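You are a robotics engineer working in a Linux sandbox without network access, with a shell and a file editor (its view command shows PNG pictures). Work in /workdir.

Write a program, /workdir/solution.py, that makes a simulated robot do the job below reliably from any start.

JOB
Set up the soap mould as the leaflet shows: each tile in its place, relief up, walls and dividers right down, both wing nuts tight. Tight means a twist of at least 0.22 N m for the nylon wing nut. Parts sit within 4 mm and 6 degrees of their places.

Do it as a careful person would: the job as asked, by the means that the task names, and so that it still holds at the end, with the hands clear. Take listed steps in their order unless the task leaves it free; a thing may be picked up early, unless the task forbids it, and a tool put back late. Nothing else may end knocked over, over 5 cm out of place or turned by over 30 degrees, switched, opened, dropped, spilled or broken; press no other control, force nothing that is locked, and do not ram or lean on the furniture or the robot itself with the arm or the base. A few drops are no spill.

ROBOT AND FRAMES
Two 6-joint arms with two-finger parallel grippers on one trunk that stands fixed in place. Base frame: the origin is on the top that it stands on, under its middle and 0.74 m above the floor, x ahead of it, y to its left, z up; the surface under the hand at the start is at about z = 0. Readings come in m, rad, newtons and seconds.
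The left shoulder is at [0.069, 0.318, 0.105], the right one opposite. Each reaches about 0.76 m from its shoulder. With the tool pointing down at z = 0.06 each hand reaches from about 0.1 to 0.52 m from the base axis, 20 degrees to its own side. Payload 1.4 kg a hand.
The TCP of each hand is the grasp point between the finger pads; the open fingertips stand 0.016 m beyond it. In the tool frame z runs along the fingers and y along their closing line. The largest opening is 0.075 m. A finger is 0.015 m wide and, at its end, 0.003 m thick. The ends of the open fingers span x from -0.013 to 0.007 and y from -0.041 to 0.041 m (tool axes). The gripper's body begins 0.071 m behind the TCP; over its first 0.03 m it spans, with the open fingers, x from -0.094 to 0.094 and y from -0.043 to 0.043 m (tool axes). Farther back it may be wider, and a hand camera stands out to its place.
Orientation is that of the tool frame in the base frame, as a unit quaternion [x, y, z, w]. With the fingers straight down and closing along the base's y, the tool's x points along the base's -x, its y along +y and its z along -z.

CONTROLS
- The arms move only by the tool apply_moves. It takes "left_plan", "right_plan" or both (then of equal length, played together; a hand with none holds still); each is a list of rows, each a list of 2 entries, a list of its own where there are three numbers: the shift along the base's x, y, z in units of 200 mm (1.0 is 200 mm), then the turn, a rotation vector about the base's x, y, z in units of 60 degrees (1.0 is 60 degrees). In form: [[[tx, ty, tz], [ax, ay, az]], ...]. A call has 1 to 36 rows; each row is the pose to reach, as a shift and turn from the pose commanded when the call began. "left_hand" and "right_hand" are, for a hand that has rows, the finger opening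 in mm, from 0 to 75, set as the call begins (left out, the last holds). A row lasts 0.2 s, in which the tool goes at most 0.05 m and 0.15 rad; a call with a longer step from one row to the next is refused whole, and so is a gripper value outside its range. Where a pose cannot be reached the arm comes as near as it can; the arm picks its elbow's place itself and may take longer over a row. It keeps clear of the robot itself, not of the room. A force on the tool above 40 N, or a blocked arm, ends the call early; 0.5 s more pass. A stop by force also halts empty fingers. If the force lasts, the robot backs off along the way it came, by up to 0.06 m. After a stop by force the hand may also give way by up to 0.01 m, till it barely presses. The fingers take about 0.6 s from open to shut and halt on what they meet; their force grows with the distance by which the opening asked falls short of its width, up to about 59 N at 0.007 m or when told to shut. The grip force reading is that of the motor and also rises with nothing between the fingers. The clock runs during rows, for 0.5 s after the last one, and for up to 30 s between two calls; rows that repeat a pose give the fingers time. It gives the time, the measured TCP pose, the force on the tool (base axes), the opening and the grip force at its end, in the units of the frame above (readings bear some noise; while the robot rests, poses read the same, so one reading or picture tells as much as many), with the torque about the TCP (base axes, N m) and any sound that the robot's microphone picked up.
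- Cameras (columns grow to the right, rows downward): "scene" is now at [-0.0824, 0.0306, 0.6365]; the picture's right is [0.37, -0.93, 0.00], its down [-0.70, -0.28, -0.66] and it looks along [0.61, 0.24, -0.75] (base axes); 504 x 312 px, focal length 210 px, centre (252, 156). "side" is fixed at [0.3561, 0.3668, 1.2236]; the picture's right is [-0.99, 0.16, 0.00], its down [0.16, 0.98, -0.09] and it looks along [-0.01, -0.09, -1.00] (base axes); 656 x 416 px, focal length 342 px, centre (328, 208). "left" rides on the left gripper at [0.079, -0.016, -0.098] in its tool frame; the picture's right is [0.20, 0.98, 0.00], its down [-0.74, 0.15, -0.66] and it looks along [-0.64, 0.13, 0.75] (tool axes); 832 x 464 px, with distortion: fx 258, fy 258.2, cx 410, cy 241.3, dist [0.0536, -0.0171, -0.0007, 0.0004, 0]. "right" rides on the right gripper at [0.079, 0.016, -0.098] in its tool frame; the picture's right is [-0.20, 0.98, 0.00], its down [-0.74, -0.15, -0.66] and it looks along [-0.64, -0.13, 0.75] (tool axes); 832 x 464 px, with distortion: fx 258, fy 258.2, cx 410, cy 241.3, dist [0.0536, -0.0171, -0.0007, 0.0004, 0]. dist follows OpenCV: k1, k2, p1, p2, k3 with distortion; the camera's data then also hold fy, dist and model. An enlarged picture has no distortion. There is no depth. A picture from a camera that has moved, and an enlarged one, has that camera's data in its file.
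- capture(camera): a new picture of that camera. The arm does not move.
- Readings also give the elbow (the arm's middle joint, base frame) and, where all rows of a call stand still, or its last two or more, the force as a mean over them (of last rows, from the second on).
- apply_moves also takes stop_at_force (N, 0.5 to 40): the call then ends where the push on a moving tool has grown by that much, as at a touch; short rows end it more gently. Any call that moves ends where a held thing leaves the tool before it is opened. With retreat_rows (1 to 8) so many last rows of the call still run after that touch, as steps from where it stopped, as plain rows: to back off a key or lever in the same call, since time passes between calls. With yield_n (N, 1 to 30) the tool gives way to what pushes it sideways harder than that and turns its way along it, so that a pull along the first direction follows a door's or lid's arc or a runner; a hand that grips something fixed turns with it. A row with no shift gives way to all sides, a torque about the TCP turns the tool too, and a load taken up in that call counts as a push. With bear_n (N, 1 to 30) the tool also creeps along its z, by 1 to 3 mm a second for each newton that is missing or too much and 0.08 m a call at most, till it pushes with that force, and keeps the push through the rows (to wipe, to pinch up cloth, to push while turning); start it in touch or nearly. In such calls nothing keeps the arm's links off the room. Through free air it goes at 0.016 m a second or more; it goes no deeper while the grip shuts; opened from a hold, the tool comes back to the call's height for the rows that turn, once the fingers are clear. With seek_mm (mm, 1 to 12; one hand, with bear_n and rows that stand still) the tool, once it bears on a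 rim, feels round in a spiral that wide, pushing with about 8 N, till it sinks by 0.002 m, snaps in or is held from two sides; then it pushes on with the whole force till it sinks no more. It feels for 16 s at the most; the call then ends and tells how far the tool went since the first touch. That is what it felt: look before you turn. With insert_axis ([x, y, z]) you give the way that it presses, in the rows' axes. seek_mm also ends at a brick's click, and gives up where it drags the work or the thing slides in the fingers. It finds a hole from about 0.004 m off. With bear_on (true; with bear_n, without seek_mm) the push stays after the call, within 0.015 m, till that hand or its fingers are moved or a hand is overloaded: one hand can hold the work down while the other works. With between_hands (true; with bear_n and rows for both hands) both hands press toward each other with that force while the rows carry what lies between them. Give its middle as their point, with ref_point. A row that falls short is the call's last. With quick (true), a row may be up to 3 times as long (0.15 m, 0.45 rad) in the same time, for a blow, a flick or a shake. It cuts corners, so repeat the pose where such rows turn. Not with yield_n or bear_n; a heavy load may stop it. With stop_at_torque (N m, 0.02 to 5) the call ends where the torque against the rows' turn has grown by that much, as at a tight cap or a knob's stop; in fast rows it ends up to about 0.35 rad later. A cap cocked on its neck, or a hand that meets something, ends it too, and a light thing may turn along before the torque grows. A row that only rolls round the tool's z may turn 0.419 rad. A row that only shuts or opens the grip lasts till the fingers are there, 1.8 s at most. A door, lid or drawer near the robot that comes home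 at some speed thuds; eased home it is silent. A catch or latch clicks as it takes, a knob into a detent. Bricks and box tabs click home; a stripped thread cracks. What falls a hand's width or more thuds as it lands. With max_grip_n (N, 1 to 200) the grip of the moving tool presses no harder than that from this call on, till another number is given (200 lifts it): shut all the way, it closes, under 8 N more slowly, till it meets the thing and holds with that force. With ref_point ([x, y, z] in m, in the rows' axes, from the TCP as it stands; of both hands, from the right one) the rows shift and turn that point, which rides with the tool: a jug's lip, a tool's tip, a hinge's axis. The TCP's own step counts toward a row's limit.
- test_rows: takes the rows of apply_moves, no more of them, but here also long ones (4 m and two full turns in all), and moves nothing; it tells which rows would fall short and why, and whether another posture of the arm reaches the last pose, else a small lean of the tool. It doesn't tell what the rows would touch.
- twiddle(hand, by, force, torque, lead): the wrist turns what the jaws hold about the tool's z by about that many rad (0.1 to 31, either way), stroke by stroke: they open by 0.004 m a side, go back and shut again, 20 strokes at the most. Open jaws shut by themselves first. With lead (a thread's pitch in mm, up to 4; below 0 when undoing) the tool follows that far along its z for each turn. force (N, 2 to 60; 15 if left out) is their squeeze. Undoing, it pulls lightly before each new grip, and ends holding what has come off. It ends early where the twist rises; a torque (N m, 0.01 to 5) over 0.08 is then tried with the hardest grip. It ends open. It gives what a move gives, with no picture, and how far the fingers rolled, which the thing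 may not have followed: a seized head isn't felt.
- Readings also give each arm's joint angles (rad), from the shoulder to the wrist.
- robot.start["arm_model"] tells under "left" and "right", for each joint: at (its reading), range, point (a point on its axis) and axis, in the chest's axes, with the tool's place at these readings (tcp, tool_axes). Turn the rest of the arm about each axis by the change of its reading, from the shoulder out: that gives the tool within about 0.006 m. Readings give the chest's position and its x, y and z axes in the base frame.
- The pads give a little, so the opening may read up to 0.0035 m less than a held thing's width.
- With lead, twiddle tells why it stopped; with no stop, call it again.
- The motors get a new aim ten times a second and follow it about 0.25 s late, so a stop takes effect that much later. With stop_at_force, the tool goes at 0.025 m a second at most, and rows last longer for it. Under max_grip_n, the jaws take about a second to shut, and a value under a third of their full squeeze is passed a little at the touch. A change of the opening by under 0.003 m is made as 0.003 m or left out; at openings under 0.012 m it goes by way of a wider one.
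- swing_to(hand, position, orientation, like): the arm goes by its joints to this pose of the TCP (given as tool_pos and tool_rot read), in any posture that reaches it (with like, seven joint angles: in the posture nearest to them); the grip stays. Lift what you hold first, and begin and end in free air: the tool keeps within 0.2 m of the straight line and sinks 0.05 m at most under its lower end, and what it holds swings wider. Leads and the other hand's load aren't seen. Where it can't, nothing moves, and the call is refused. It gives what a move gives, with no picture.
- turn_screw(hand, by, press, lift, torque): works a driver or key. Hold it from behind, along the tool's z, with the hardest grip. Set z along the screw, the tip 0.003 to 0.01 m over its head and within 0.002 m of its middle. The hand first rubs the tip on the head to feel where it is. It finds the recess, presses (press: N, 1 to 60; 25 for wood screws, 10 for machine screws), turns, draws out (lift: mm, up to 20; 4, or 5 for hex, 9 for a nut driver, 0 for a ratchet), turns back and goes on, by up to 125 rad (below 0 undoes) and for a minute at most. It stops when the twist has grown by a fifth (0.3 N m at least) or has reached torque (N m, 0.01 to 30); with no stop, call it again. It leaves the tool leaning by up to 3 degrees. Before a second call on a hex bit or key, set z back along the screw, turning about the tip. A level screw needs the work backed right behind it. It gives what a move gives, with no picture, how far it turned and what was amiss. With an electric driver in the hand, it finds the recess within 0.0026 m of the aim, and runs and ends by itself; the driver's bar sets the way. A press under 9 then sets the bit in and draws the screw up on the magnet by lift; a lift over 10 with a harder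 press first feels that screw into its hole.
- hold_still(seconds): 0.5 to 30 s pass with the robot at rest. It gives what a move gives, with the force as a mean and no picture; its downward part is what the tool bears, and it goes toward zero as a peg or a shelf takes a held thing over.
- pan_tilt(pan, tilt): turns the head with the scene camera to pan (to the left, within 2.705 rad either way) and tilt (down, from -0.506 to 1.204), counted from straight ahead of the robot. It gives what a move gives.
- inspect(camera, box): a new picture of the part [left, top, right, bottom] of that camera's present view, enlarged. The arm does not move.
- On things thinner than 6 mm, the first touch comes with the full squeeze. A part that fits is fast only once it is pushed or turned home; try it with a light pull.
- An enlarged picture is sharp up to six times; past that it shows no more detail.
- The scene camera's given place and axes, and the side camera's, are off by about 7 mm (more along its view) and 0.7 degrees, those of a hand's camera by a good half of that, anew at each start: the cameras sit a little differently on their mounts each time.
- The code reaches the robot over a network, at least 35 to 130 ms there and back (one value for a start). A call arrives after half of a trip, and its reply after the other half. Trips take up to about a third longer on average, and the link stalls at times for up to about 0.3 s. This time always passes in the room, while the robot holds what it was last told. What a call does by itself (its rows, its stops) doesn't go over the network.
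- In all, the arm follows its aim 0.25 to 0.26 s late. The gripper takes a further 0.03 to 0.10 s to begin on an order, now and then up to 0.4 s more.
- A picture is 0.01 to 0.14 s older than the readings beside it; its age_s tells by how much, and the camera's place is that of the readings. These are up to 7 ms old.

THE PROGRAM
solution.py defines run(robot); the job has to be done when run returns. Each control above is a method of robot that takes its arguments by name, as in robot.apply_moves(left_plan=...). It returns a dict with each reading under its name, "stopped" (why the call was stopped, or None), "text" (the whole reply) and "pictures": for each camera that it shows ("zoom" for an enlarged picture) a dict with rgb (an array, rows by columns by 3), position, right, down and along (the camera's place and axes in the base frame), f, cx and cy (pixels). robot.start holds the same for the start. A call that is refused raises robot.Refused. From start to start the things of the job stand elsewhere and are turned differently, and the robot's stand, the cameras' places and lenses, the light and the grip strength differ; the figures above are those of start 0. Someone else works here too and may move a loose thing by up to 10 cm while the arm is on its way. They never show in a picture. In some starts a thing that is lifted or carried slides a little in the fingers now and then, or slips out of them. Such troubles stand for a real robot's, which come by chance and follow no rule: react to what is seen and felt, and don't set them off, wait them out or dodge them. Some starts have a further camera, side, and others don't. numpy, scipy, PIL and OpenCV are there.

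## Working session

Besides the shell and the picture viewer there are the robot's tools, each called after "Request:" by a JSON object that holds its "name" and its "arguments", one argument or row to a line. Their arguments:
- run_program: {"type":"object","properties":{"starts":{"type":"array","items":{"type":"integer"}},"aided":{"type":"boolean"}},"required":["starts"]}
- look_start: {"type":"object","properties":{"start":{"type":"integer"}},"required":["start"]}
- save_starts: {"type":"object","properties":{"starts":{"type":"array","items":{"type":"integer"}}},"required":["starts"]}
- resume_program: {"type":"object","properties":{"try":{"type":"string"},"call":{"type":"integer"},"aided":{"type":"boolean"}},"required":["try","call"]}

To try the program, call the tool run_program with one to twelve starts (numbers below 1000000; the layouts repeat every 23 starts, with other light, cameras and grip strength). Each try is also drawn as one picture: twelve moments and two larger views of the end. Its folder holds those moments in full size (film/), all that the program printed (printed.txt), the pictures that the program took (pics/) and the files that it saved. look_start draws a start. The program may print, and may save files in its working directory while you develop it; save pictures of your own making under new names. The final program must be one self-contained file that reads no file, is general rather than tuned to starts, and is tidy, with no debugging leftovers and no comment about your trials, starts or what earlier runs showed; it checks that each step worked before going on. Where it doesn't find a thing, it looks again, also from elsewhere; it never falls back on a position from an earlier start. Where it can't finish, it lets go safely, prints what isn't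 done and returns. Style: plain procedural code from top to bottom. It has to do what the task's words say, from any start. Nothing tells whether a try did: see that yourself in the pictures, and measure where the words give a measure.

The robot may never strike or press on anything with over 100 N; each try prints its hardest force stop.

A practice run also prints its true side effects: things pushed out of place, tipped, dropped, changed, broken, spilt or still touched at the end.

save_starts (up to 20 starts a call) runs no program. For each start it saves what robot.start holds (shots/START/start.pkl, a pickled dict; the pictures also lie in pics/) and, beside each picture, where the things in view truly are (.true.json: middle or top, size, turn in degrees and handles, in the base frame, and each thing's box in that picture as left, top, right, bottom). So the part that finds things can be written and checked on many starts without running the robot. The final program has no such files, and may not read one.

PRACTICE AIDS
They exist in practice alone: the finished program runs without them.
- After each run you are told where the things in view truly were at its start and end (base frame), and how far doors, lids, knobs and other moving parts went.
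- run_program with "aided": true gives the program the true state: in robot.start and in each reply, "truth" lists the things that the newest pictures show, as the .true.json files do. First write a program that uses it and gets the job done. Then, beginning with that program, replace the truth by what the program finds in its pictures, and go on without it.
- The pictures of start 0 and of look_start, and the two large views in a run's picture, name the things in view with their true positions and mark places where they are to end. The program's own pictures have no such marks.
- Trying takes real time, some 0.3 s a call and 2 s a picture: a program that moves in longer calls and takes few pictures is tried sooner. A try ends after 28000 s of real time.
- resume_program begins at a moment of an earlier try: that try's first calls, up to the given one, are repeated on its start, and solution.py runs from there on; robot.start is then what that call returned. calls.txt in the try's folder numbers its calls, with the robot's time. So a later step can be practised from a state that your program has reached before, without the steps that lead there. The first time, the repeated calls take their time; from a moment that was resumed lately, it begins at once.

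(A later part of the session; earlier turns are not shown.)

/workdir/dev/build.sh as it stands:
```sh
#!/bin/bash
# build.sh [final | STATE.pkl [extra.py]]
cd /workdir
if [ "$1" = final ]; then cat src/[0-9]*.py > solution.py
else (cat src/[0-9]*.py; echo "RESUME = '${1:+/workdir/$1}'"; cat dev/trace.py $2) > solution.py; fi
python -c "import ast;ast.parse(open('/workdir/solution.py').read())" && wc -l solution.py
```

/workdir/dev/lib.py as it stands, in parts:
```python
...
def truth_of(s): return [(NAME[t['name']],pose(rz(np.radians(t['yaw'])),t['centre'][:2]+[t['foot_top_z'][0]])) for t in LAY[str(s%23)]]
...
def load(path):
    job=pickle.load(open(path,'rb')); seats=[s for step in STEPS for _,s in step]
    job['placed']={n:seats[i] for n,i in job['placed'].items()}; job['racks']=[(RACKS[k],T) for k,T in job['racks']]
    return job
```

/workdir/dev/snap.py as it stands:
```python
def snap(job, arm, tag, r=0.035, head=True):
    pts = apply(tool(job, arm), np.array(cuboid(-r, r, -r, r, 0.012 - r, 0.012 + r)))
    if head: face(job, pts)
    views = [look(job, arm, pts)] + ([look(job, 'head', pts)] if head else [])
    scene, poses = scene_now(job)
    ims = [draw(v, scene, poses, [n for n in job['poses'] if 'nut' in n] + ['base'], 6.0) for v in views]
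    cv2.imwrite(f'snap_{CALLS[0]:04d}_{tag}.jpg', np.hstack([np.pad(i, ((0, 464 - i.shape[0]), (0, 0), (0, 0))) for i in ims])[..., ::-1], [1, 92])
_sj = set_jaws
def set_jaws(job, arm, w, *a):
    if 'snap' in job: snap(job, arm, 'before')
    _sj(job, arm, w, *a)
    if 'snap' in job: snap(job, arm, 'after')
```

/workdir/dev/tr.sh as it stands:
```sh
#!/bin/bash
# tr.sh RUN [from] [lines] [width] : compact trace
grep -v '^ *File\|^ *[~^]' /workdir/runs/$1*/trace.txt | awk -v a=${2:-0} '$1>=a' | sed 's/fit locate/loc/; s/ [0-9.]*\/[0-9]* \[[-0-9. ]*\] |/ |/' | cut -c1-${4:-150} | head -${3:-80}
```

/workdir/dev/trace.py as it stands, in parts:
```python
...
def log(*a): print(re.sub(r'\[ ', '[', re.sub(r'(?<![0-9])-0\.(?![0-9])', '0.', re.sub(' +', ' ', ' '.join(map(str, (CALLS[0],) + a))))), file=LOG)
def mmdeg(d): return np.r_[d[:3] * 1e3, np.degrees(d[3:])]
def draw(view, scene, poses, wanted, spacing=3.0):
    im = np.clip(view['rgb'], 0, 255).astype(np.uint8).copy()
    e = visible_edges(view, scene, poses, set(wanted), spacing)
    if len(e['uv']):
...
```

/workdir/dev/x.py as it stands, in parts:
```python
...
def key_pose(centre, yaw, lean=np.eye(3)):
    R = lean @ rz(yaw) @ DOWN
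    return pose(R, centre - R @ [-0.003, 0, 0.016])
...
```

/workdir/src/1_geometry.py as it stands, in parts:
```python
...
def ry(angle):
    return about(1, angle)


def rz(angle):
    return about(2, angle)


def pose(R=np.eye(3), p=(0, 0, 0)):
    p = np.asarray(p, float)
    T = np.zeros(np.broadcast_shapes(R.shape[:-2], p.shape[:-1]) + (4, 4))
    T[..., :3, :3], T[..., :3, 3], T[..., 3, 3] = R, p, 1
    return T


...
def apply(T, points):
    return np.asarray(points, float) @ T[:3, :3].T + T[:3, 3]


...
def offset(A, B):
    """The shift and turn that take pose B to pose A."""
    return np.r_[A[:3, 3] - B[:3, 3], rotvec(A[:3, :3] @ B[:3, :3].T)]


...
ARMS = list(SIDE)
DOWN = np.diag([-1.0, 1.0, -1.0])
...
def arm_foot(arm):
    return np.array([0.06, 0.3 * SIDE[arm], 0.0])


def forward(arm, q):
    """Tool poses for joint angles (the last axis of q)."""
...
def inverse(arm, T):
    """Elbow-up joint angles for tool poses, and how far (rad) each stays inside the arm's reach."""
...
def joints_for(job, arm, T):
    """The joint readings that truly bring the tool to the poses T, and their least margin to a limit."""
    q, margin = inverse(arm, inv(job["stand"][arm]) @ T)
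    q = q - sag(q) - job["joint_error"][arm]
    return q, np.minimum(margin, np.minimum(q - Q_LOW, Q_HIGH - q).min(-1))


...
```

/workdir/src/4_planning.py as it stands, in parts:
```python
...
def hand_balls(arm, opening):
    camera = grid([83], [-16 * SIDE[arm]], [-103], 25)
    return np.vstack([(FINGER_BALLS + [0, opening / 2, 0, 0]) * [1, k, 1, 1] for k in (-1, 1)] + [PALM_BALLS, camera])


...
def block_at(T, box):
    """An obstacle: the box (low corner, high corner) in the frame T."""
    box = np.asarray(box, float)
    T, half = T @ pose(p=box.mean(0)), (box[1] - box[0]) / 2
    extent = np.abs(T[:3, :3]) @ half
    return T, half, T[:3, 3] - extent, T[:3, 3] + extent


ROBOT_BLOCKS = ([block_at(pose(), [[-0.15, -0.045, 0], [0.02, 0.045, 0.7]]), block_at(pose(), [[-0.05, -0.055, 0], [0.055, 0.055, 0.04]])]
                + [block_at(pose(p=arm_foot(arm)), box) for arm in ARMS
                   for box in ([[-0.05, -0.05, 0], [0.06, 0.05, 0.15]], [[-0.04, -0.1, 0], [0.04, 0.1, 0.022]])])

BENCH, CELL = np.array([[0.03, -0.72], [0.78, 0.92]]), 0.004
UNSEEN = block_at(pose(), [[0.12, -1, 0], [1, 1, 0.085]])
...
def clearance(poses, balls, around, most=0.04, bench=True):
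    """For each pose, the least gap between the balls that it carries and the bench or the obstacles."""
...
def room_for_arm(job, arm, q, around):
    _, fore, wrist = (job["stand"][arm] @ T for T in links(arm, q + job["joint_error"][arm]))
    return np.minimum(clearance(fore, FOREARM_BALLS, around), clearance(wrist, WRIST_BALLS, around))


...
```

Request:
{"name": "resume_program", "arguments": {
  "try": "028_start25",
  "call": 609
}}

```text
start 25: the program ran to its end; ended at 1078 s after 50 calls; force stops 0; side effects: mould nut1 is still touched; picture: runs/029_start25/film.png
truly, at the start (base frame, m): mould base middle [0.234, -0.049, 0.047], turned 159.0 degrees; flower tile middle [0.346, -0.232, 0.007], turned 176.0 degrees; sun tile middle [0.51, -0.32, 0.007], turned 21.0 degrees; leaf tile middle [0.326, -0.542, 0.007], turned -146.0 degrees; leaf tile middle [0.476, -0.223, 0.007], turned -1.0 degrees; sun tile middle [0.244, -0.232, 0.007], turned 173.0 degrees; flower tile middle [0.41, -0.413, 0.007], turned -35.0 degrees; long divider middle [0.356, 0.271, 0.03], turned 0.0 degrees; side wall middle [0.376, 0.128, 0.025], turned -4.0 degrees; end block middle [0.18, -0.379, 0.025], turned -21.0 degrees; short divider middle [0.286, 0.319, 0.03], turned 0.0 degrees; clamp cleat middle [0.171, 0.406, 0.012], turned -59.0 degrees; side wall middle [0.365, 0.202, 0.025], turned -11.0 degrees; end block middle [0.53, -0.533, 0.025], turned 20.0 degrees; short divider middle [0.426, 0.319, 0.03], turned 0.0 degrees; clamp cleat middle [0.374, 0.416, 0.012], turned -82.0 degrees
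truly, at the end (base frame, m): mould base middle [0.163, -0.121, 0.047], turned 102.0 degrees; flower tile middle [0.121, -0.056, 0.025], turned 102.0 degrees; sun tile middle [0.137, -0.127, 0.025], turned -78.0 degrees; leaf tile middle [0.173, -0.043, 0.025], turned -78.0 degrees; leaf tile middle [0.153, -0.198, 0.025], turned -77.0 degrees; sun tile middle [0.189, -0.115, 0.025], turned -78.0 degrees; flower tile middle [0.205, -0.186, 0.025], turned 102.0 degrees; long divider middle [0.162, -0.12, 0.043], turned -77.0 degrees; side wall middle [0.106, -0.133, 0.043], turned 103.0 degrees; end block middle [0.136, -0.001, 0.043], turned 103.0 degrees; short divider middle [0.154, -0.085, 0.043], turned -167.0 degrees; clamp cleat middle [0.19, -0.24, 0.07], turned -76.0 degrees; side wall middle [0.221, -0.107, 0.043], turned -77.0 degrees; end block middle [0.191, -0.241, 0.043], turned -75.0 degrees; short divider middle [0.171, -0.157, 0.043], turned -167.0 degrees; clamp cleat middle [0.136, 0.0, 0.07], turned 102.0 degrees
```

```bash
cd /workdir; dev/tr.sh 029 0 90 150 | grep -v set_jaws | sed 's/ q6.*//'
```

```text
610 turned 0 [2.5 1.6 -1.6] yaw -7.5 lagyaw -0.8 F[1 1 1] T [4. -2. 6.] open 19.2 1.2
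612 turned 1 [1.8 1.4 -0.6] yaw -7.6 lagyaw -0.6 F[-1 1 1] T [-4. -5. 5.] open 19.2 1.2
614 turned 2 [-0.1 0.9 -0.3] yaw -7.2 lagyaw -1.0 F[-1 -1 0] T [1. -2. 8.] open 19.2 1.5
616 turned 3 [2.1 1.6 -1.5] yaw -7.3 lagyaw -0.9 F[0 2 1] T [2. -3. 7.] open 19.4 1.1
618 turned 4 [1.6 1.7 -0.4] yaw -7.7 lagyaw -0.5 F[1 2 2] T [-1. 3. 7.] open 19.0 1.2
620 fit nut x2 right | nut 2 0.63/87 [0. -0.3 1.9 -2.3 -0.7 -0.1]
620 nut at [0. -0.3 1. -2.3 1.6 106.5]
622 step 0 [-0.1 -1.2 -0.5] yaw 157.7 lagyaw -0.9 F[0 -1 -1] T [3. 4. 3.] open 19.0 0.9
623 step 0 [-0.1 -1.2 -0.7] yaw 142.8 lagyaw -1.0 F[-1 -1 -1] T [1. 4. 7.] open 19.2 0.9
624 step 0 [-0.4 -1.1 -0.7] yaw 127.8 lagyaw -1.0 F[0 -1 -3] T [-3. -2. 7.] open 19.2 1.0
625 step 0 [-0.6 -1. -0.5] yaw 112.5 lagyaw -0.8 F[0 -2 -1] T [6. 1. 8.] open 19.2 1.1
626 step 0 [-0.8 -0.6 -0.7] yaw 98.1 lagyaw -1.3 F[-1 -1 -1] T [-2. -3. 3.] open 19.2 1.3
627 step 0 [-0.7 0.2 -0.8] yaw 82.6 lagyaw -0.8 F[0 -2 0] T [0. 3. 7.] open 19.2 1.2
628 step 0 [-0.4 0.7 -0.6] yaw 67.8 lagyaw -1.0 F[0 1 0] T [4. -2. 6.] open 19.2 1.1
629 step 0 [-0.4 1. -0.7] yaw 52.9 lagyaw -1.1 F[0 1 0] T [-1. -1. 5.] open 19.2 0.0
630 step 0 [0. 1.3 -0.7] yaw 37.9 lagyaw -1.1 F[0 3 1] T [-3. 1. 5.] open 19.2 1.4
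631 step 0 [0.2 1.3 -0.9] yaw 22.8 lagyaw -1.0 F[2 2 2] T [-2. 3. 8.] open 19.2 0.9
632 step 0 [0.4 1.5 -0.8] yaw 7.5 lagyaw -0.7 F[1 2 1] T [1. 2. 3.] open 19.2 1.2
633 step 0 [1.1 1.2 -0.9] yaw -7.2 lagyaw -1.0 F[-1 0 0] T [5. -3. 3.] open 19.2 0.7
635 fit nut x2 right | nut 2 0.60/87 [0. -0.3 0.5 -2.3 -0.7 -0.5]
635 nut at [0. -0.3 0.5 -2.3 1.6 106.9]
637 step 1 [1.2 -1.4 -0.5] yaw 158.0 lagyaw -1.2 F[0 -2 0] T [3. -1. 4.] open 19.2 0.8
638 step 1 [1. -1.2 -0.7] yaw 143.0 lagyaw -1.2 F[-1 -2 -1] T [3. -1. 4.] open 19.2 1.5
639 step 1 [0.6 -1.2 -0.6] yaw 128.0 lagyaw -1.2 F[-1 -2 0] T [1. -5. 6.] open 19.2 0.9
640 step 1 [0. -1.3 -0.6] yaw 112.9 lagyaw -1.1 F[-1 -2 0] T [4. 0. 8.] open 19.2 0.4
641 step 1 [-0.4 -0.8 -0.7] yaw 97.9 lagyaw -1.1 F[0 -2 1] T [-1. 3. 3.] open 19.2 1.1
642 step 1 [-0.2 -0.7 -0.4] yaw 82.8 lagyaw -1.0 F[0 -1 0] T [-3. 2. 8.] open 19.2 1.3
643 step 1 [-0.4 -0.6 -0.5] yaw 68.2 lagyaw -1.4 F[-1 -1 0] T [9. -4. 11.] open 19.4 1.5
644 step 1 [-0.2 0.7 -0.5] yaw 53.8 lagyaw -2.0 F[1 1 1] T [10. -1. 11.] open 19.0 2.5
645 step 1 [0. 1. -0.7] yaw 39.2 lagyaw -2.4 F[1 2 1] T [4. -3. 19.] open 19.4 4.3
646 step 1 [0.2 1.1 -0.7] yaw 24.9 lagyaw -3.1 F[2 3 1] T [4. -5. 38.] open 20.2 7.8
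647 step 1 [0.6 1.5 -0.3] yaw 10.8 lagyaw -4.0 F[1 2 3] T [-3. 0. 46.] open 20.9 12.2
648 step 1 [1.1 1.5 -0.3] yaw -3.0 lagyaw -5.2 F[1 2 3] T [7. -12. 65.] open 21.4 14.0
650 fit nut x2 right | nut 2 0.60/81 [0. -0.3 -0.3 -1.3 -0.5 -0.6]
650 nut at [0. -0.3 0.2 -1.3 1. 116.4]
652 step 2 [3.6 -0.8 -0.9] yaw 163.0 lagyaw -6.2 F[4 -2 0] T [3. 37. 84.] open 21.6 16.4
653 step 2 [3. 0.9 -1. ] yaw 149.0 lagyaw -7.2 F[1 -2 0] T [11. 14. 96.] open 22.1 24.8
654 step 2 [3.6 6.6 -0.6] yaw 135.4 lagyaw -8.6 F[1 -2 0] T [3. 5. 112.] open 22.1 25.0
655 step 2 [5.2 9.7 -0.6] yaw 121.5 lagyaw -9.7 F[1 0 0] T [1. -3. 126.] open 22.3 25.4
656 step 2 [8.6 11.9 -0.4] yaw 105.6 lagyaw -8.7 F[3 -1 0] T [3. 11. 112.] open 22.8 28.4
657 step 2 [12.2 10.1 0.4] yaw 90.8 lagyaw -8.9 F[4 -2 3] T [10. 20. 111.] open 23.0 30.1
658 step 2 [15.8 6.1 1. ] yaw 76.0 lagyaw -9.1 F[3 -1 -3] T [6. 9. 104.] open 23.0 29.3
659 step 2 [17.2 1.6 1.4] yaw 61.2 lagyaw -9.4 F[5 -1 2] T [14. 4. 133.] open 23.3 30.8
659 end real=182
```

```bash
cd /workdir; cat > dev/nut5.py <<'E'
exec(open('/workdir/dev/lib.py').read())
job=load('/workdir/runs/028_start25/state_0609.pkl')
for a in ARMS: job['stand'][a]=np.eye(4); job['joint_error'][a]=np.zeros(6)
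around={'blocks':ROBOT_BLOCKS}
yaws=np.arange(72)*np.pi/36
for s in range(23):
    B=[T for k,T in truth_of(s) if k=='base'][0]; out=[]
    for k in (-1,1):
        c=apply(B,[k*0.1228,0,0.091]); best=None
        for lean in (0,5,10,15,20,25):
            for arm in ARMS:
                b=np.arctan2(*(c-arm_foot(arm))[1::-1])
                for az in ((0,) if lean==0 else (0,0.7,-0.7,np.pi)):
                    R=rz(b+az)@ry(-np.radians(lean))@rz(-b-az)@rz(yaws)@DOWN
                    T=pose(R,c-R@[-0.003,0,0.016]); q,m=joints_for(job,arm,T)
                    room=np.minimum(clearance(T,hand_balls(arm,0.056),around),room_for_arm(job,arm,q,around))
                    ok=np.minimum(m,room*5)
                    w=np.min([np.roll(ok,i) for i in range(38)],0).max()
                    if w>0.05 and (best is None or (best[0]==lean and w>best[1])): best=(lean,w,arm,az)
        out.append(f"({c[0]*1e3:.0f},{c[1]*1e3:.0f}) "+(f"{best[0]:2d} m{best[1]:.2f} {best[2][0]} az{best[3]:.1f}" if best else 'NONE'))
    print(s,' | '.join(out))
E
python dev/nut5.py
```

```text
0 (315,354)  0 m0.20 l az0.0 | (327,108)  0 m0.20 l az0.0
1 (385,-51)  5 m0.16 r az0.0 | (147,9)  0 m0.07 l az0.0
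2 (349,-93)  0 m0.17 r az0.0 | (119,-5) 25 m0.07 r az0.7
3 (147,167)  0 m0.16 l az0.0 | (393,159)  0 m0.15 l az0.0
4 (153,-9)  0 m0.11 l az0.0 | (399,9) 10 m0.19 l az0.0
5 (335,362)  0 m0.20 l az0.0 | (343,116)  0 m0.20 l az0.0
6 (132,-19) 15 m0.07 l az-0.7 | (374,-65)  0 m0.07 r az0.0
7 (348,-19)  5 m0.18 r az0.0 | (102,-15) NONE
8 (391,-49)  5 m0.14 r az0.0 | (149,-3)  0 m0.08 l az0.0
9 (197,-74)  0 m0.20 r az0.0 | (337,128)  0 m0.20 l az0.0
10 (191,198)  0 m0.16 l az0.0 | (355,16)  5 m0.16 l az0.0
11 (291,-83)  0 m0.20 r az0.0 | (383,145)  0 m0.16 l az0.0
12 (361,-5)  5 m0.12 r az0.0 | (115,-5) 25 m0.05 r az0.7
13 (276,325)  0 m0.20 l az0.0 | (280,79)  0 m0.20 l az0.0
14 (330,146)  0 m0.20 l az0.0 | (292,-96)  0 m0.20 r az0.0
15 (373,69)  0 m0.08 l az0.0 | (137,137)  0 m0.20 l az0.0
16 (273,-83)  0 m0.20 r az0.0 | (285,163)  0 m0.20 l az0.0
17 (300,300)  0 m0.20 l az0.0 | (274,56)  0 m0.20 l az0.0
18 (237,-96)  0 m0.20 r az0.0 | (283,146)  0 m0.20 l az0.0
19 (328,352)  0 m0.20 l az0.0 | (324,106)  0 m0.20 l az0.0
20 (340,236)  0 m0.20 l az0.0 | (332,-10)  5 m0.20 r az0.0
21 (232,9)  0 m0.20 l az0.0 | (206,253)  0 m0.16 l az0.0
22 (411,27) 10 m0.20 l az0.0 | (167,5)  0 m0.17 l az0.0
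```

```bash
cd /workdir; sed -i 's/else (0,0.7,-0.7,np.pi))/else np.arange(12)*np.pi\/6)/; s/for s in range(23)/for s in (1,2,4,6,7,8,12,22)/; s/for lean in (0,5,10,15,20,25)/for lean in (0,4,8,12,16,20)/' dev/nut5.py; python dev/nut5.py; python - <<'E'
exec(open('/workdir/dev/lib.py').read())
job=load('/workdir/runs/028_start25/state_0609.pkl')
c=job['goal'][:3,3]+[0,0,0.009]; around={'blocks':ROBOT_BLOCKS}
yaws=np.radians(np.arange(180,-20,-15)); R=rz(yaws)@DOWN; T=pose(R,c-R@[-0.003,0,0.016]); q,m=joints_for(job,'right',T)
print(m); print(clearance(T,hand_balls('right',0.056),around)*1e3); print(room_for_arm(job,'right',q,around)*1e3)
E
```

```text
1 (385,-51)  4 m0.13 r az0.0 | (147,9)  0 m0.07 l az0.0
2 (349,-93)  0 m0.17 r az0.0 | (119,-5) 12 m0.07 l az4.7
4 (153,-9)  0 m0.11 l az0.0 | (399,9)  8 m0.11 l az0.0
6 (132,-19)  8 m0.08 l az4.7 | (374,-65)  0 m0.07 r az0.0
7 (348,-19)  4 m0.15 r az0.0 | (102,-15) 20 m0.08 l az4.7
8 (391,-49)  4 m0.11 r az0.0 | (149,-3)  0 m0.08 l az0.0
12 (361,-5)  4 m0.08 r az0.0 | (115,-5) 16 m0.09 l az4.7
22 (411,27)  8 m0.12 l az0.0 | (167,5)  0 m0.17 l az0.0
[0.27 0.26 0.26 0.25 0.24 0.24 0.24 0.24 0.24 0.24 0.25 0.25 0.26 0.27]
[ -1.75 -10.   -12.43  -8.89   0.38  19.04  33.25  35.45  17.18  -4.01 -15.23 -19.96 -18.75 -11.68]
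[ 0.04 -1.61  1.2   6.64 13.71 21.92 27.74 34.15 40.   40.   40.   40.   40.   40.  ]
```

View /workdir/runs/028_start25/film.png

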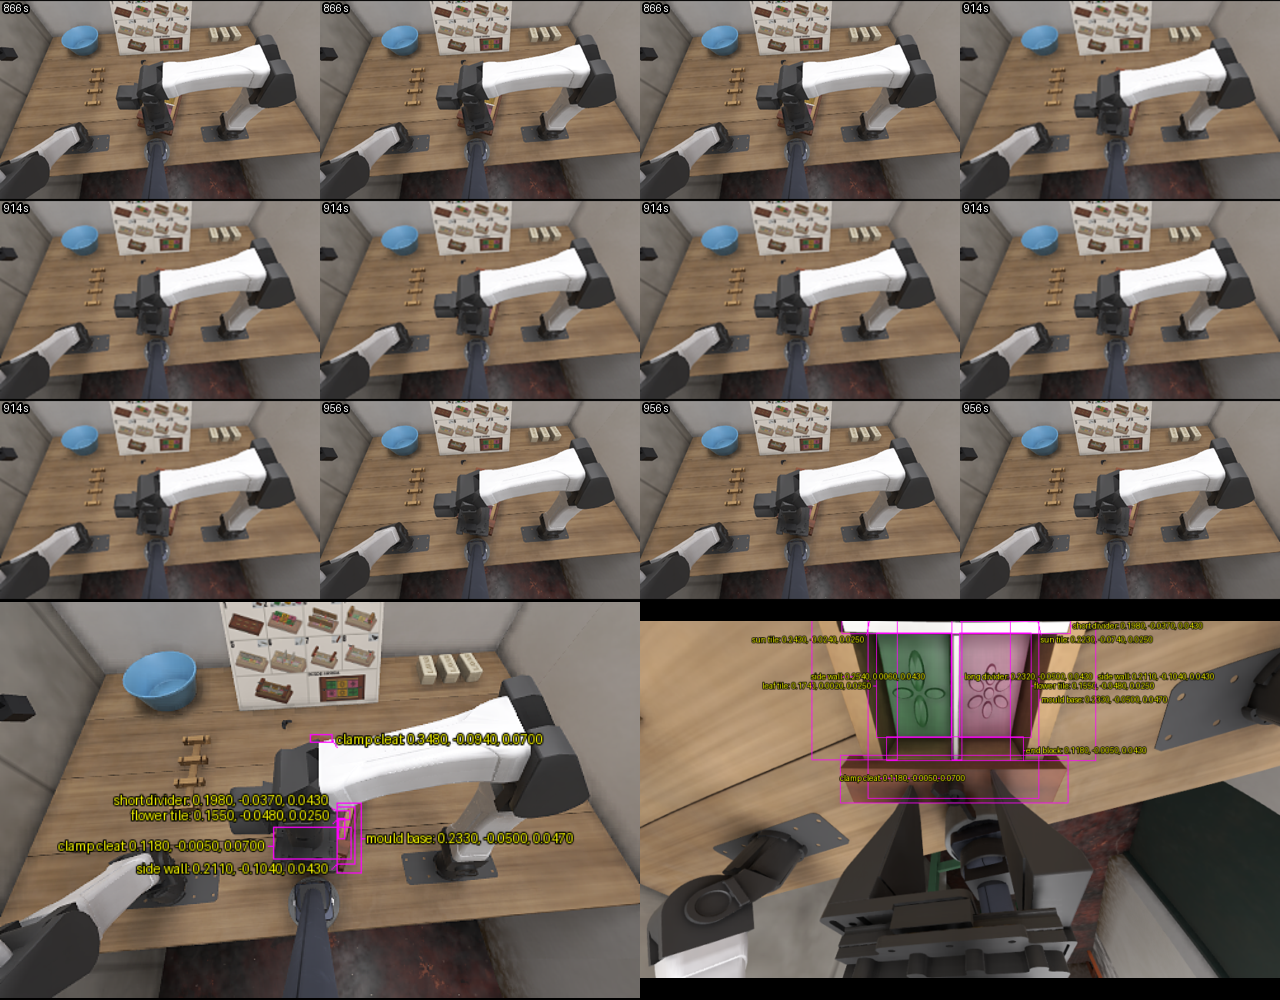

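```bash
cd /workdir; cat dev/nutx.py - > dev/x.py <<'E'
def EXPERIMENT(job):
    arm = 'right'
    T0 = forward(arm, job['command'][arm])
    first = True
    for yaw, y, z in ((170, 0, 0.091), (150, 0, 0.091), (120, 0, 0.091), (10, 0, 0.091), (30, 0, 0.091), (90, 0, 0.091), (170, 0, 0.15), (10, 0, 0.15), (10, 0, 0.03), (170, 0, 0.03), (10, -0.04, 0.091)):
        xs = np.arange(0.14, 0.0, -0.005)
        plan = [(offset(key_pose(np.array([x, y, z]), np.radians(yaw)), T0) / np.repeat([0.2, np.pi / 3], 3)).reshape(2, 3).tolist() for x in xs]
        r = job['robot'].test_rows(right_plan=plan)
        log(yaw, y, z, r['text'][:600 if first else 330].replace('\n', ' / ')); first = False
E
dev/build.sh runs/028_start25/state_0609.pkl dev/x.py
```

```text
1943 solution.py
```

Request:
{"name": "resume_program", "arguments": {
  "try": "028_start25",
  "call": 609
}}

```text
start 25: the program ran to its end; ended at 956 s after 11 calls; force stops 0; side effects: none; picture: runs/030_start25/film.png
truly, at the start (base frame, m): mould base middle [0.234, -0.049, 0.047], turned 159.0 degrees; flower tile middle [0.346, -0.232, 0.007], turned 176.0 degrees; sun tile middle [0.51, -0.32, 0.007], turned 21.0 degrees; leaf tile middle [0.326, -0.542, 0.007], turned -146.0 degrees; leaf tile middle [0.476, -0.223, 0.007], turned -1.0 degrees; sun tile middle [0.244, -0.232, 0.007], turned 173.0 degrees; flower tile middle [0.41, -0.413, 0.007], turned -35.0 degrees; long divider middle [0.356, 0.271, 0.03], turned 0.0 degrees; side wall middle [0.376, 0.128, 0.025], turned -4.0 degrees; end block middle [0.18, -0.379, 0.025], turned -21.0 degrees; short divider middle [0.286, 0.319, 0.03], turned 0.0 degrees; clamp cleat middle [0.171, 0.406, 0.012], turned -59.0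 degrees; side wall middle [0.365, 0.202, 0.025], turned -11.0 degrees; end block middle [0.53, -0.533, 0.025], turned 20.0 degrees; short divider middle [0.426, 0.319, 0.03], turned 0.0 degrees; clamp cleat middle [0.374, 0.416, 0.012], turned -82.0 degrees
truly, at the end (base frame, m): mould base middle [0.233, -0.05, 0.047], turned 159.0 degrees; flower tile middle [0.155, -0.048, 0.025], turned 159.0 degrees; sun tile middle [0.223, -0.074, 0.025], turned -21.0 degrees; leaf tile middle [0.174, 0.002, 0.025], turned -21.0 degrees; leaf tile middle [0.291, -0.101, 0.025], turned -21.0 degrees; sun tile middle [0.243, -0.024, 0.025], turned -21.0 degrees; flower tile middle [0.311, -0.051, 0.025], turned 159.0 degrees; long divider middle [0.232, -0.05, 0.043], turned -21.0 degrees; side wall middle [0.211, -0.104, 0.043], turned 159.0 degrees; end block middle [0.118, -0.005, 0.043], turned 159.0 degrees; short divider middle [0.198, -0.037, 0.043], turned -111.0 degrees; clamp cleat middle [0.348, -0.094, 0.07], turned -21.0 degrees; side wall middle [0.254, 0.006, 0.043], turned -21.0 degrees; end block middle [0.348, -0.094, 0.043], turned -21.0 degrees; clamp cleat middle [0.118, -0.005, 0.07], turned 158.0 degrees; nylon wing nut middle [0.505, 0.046, 0.007], turned -37.0 degrees
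```

```bash
cd /workdir; grep -v TEXT runs/030*/trace.txt | cut -c1-500
```

```text
610 170 0 0.091 right hand would fall short: row 12, 13, 14, 15, 16, 17, 18, 19, 20, 21, 22, 23, 24, 25, 26, 27, 28, 29 (row 12: the arm would meet the robot's body; short by 0.003 m and 0.0 rad; no clear posture reaches the last pose from here)
611 150 0 0.091 right hand would fall short: row 10, 11, 12, 13, 14, 15, 16, 17, 18, 19, 20, 21, 22, 23, 24, 25, 26, 27, 28, 29 (row 10: the arm would meet the robot's body; short by 0.006 m and 0.0 rad; no clear posture reaches the last pose from here)
612 120 0 0.091 right hand would fall short: row 18, 19, 20, 21, 22, 23, 24, 25, 26, 27, 28, 29 (row 18: the arm would meet the robot's body; short by 0.006 m and 0.0 rad; no clear posture reaches the last pose from here)
613 10 0 0.091 right hand would fall short: row 13, 14, 15, 16, 17, 18, 19, 20, 21, 22, 23, 24, 25, 26, 27, 28, 29 (row 13: the arm would meet the robot's body; short by 0.004 m and 0.0 rad; no clear posture reaches the last pose from here)
614 30 0 0.091 right hand would fall short: row 18, 19, 20, 21, 22, 23, 24, 25, 26, 27, 28, 29 (row 18: the arm would meet the robot's body; short by 0.007 m and 0.0 rad; no clear posture reaches the last pose from here)
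615 90 0 0.091 right hand would fall short: row 18, 19, 20, 21, 22, 23, 24, 25, 26, 27, 28, 29 (row 18: the arm would meet the robot's body; short by 0.008 m and 0.0 rad; no clear posture reaches the last pose from here)
616 170 0 0.15 right hand would fall short: row 17, 18, 19, 20, 21, 22, 23, 24, 25, 26, 27, 28, 29 (row 17: the arm would meet the robot's body; short by 0.007 m and 0.0 rad; no clear posture reaches the last pose from here)
617 10 0 0.15 right hand would fall short: row 17, 18, 19, 20, 21, 22, 23, 24, 25, 26, 27, 28, 29 (row 17: the arm would meet the robot's body; short by 0.003 m and 0.0 rad; no clear posture reaches the last pose from here; it does with the tool turned by [-0.087, 0.524, 0.0] rad about the base axes)
618 10 0 0.03 right hand would fall short: row 9, 10, 11, 12, 13, 14, 15, 16, 17, 18, 19, 20, 21, 22, 23, 24, 25, 26, 27, 28, 29 (row 9: the arm would meet the robot's body; short by 0.005 m and 0.0 rad; no clear posture reaches the last pose from here)
619 170 0 0.03 right hand would fall short: row 6, 7, 8, 9, 10, 11, 12, 13, 14, 15, 16, 17, 18, 19, 20, 21, 22, 23, 24, 25, 26, 27, 28, 29 (row 6: the arm would meet the robot's body; short by 0.003 m and 0.0 rad; no clear posture reaches the last pose from here)
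620 10 -0.04 0.091 right hand would fall short: row 21, 22, 23, 24, 25, 26, 27, 28, 29 (row 21: the arm would meet the robot's body; short by 0.005 m and 0.0 rad; no clear posture reaches the last pose from here)
620 end real=3
```

```bash
cd /workdir; python - <<'E'
p='src/4_planning.py'; s=open(p).read()
old=s[s.index("ROBOT_BLOCKS = ("):s.index("BENCH, CELL =")]
new='''ROBOT_BLOCKS = ([block_at(pose(ry(-0.31), (-0.008, 0, 0.15)), [[-0.08, -0.03, -0.05], [0, 0.03, 0.55]]),
                 block_at(pose(), [[-0.05, -0.04, 0], [0.025, 0.04, 0.115]]), block_at(pose(), [[-0.05, -0.055, 0], [0.055, 0.055, 0.04]])]
                + [block_at(pose(p=arm_foot(arm)), box) for arm in ARMS
                   for box in ([[-0.05, -0.05, 0], [0.06, 0.05, 0.15]], [[-0.04, -0.1, 0], [0.04, 0.1, 0.022]])])
'''
s=s.replace(old,new); open(p,'w').write(s)
E
python - <<'E'
exec(open('/workdir/dev/lib.py').read())
job=load('/workdir/runs/028_start25/state_0609.pkl'); around={'blocks':ROBOT_BLOCKS}
for yaw,x,y,z in ((170,88,0,91),(150,101,0,91),(120,61,0,91),(10,84,0,91),(30,62,0,91),(90,63,0,91),(170,67,0,150),(10,63,0,150),(10,105,0,30),(170,118,0,30),(10,45,-40,91)):
    R=rz(np.radians([yaw]))@DOWN; T=pose(R,np.array([x,y,z])/1e3-R@[-0.003,0,0.016]); q,m=inverse('right',T)
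    print(yaw,z,clearance(T,hand_balls('right',0.054),around)*1e3,room_for_arm(job,'right',q,around)*1e3)
E
python dev/nut5.py
```

```text
170 91 [6.55] [38.25]
150 91 [14.59] [40.]
120 91 [-4.7] [32.37]
10 91 [-2.38] [40.]
30 91 [-18.58] [40.]
90 91 [3.86] [40.]
170 150 [4.55] [33.35]
10 150 [-4.38] [40.]
10 30 [-0.99] [40.]
170 30 [-2.22] [40.]
10 91 [-15.82] [40.]
1 (385,-51)  4 m0.13 r az0.0 | (147,9)  0 m0.20 l az0.0
2 (349,-93)  0 m0.17 r az0.0 | (119,-5)  0 m0.16 l az0.0
4 (153,-9)  0 m0.20 l az0.0 | (399,9)  8 m0.11 l az0.0
6 (132,-19)  0 m0.20 l az0.0 | (374,-65)  0 m0.07 r az0.0
7 (348,-19)  4 m0.15 r az0.0 | (102,-15)  0 m0.08 l az0.0
8 (391,-49)  4 m0.11 r az0.0 | (149,-3)  0 m0.20 l az0.0
12 (361,-5)  4 m0.08 r az0.0 | (115,-5)  0 m0.14 l az0.0
22 (411,27)  8 m0.12 l az0.0 | (167,5)  0 m0.20 l az0.0
```

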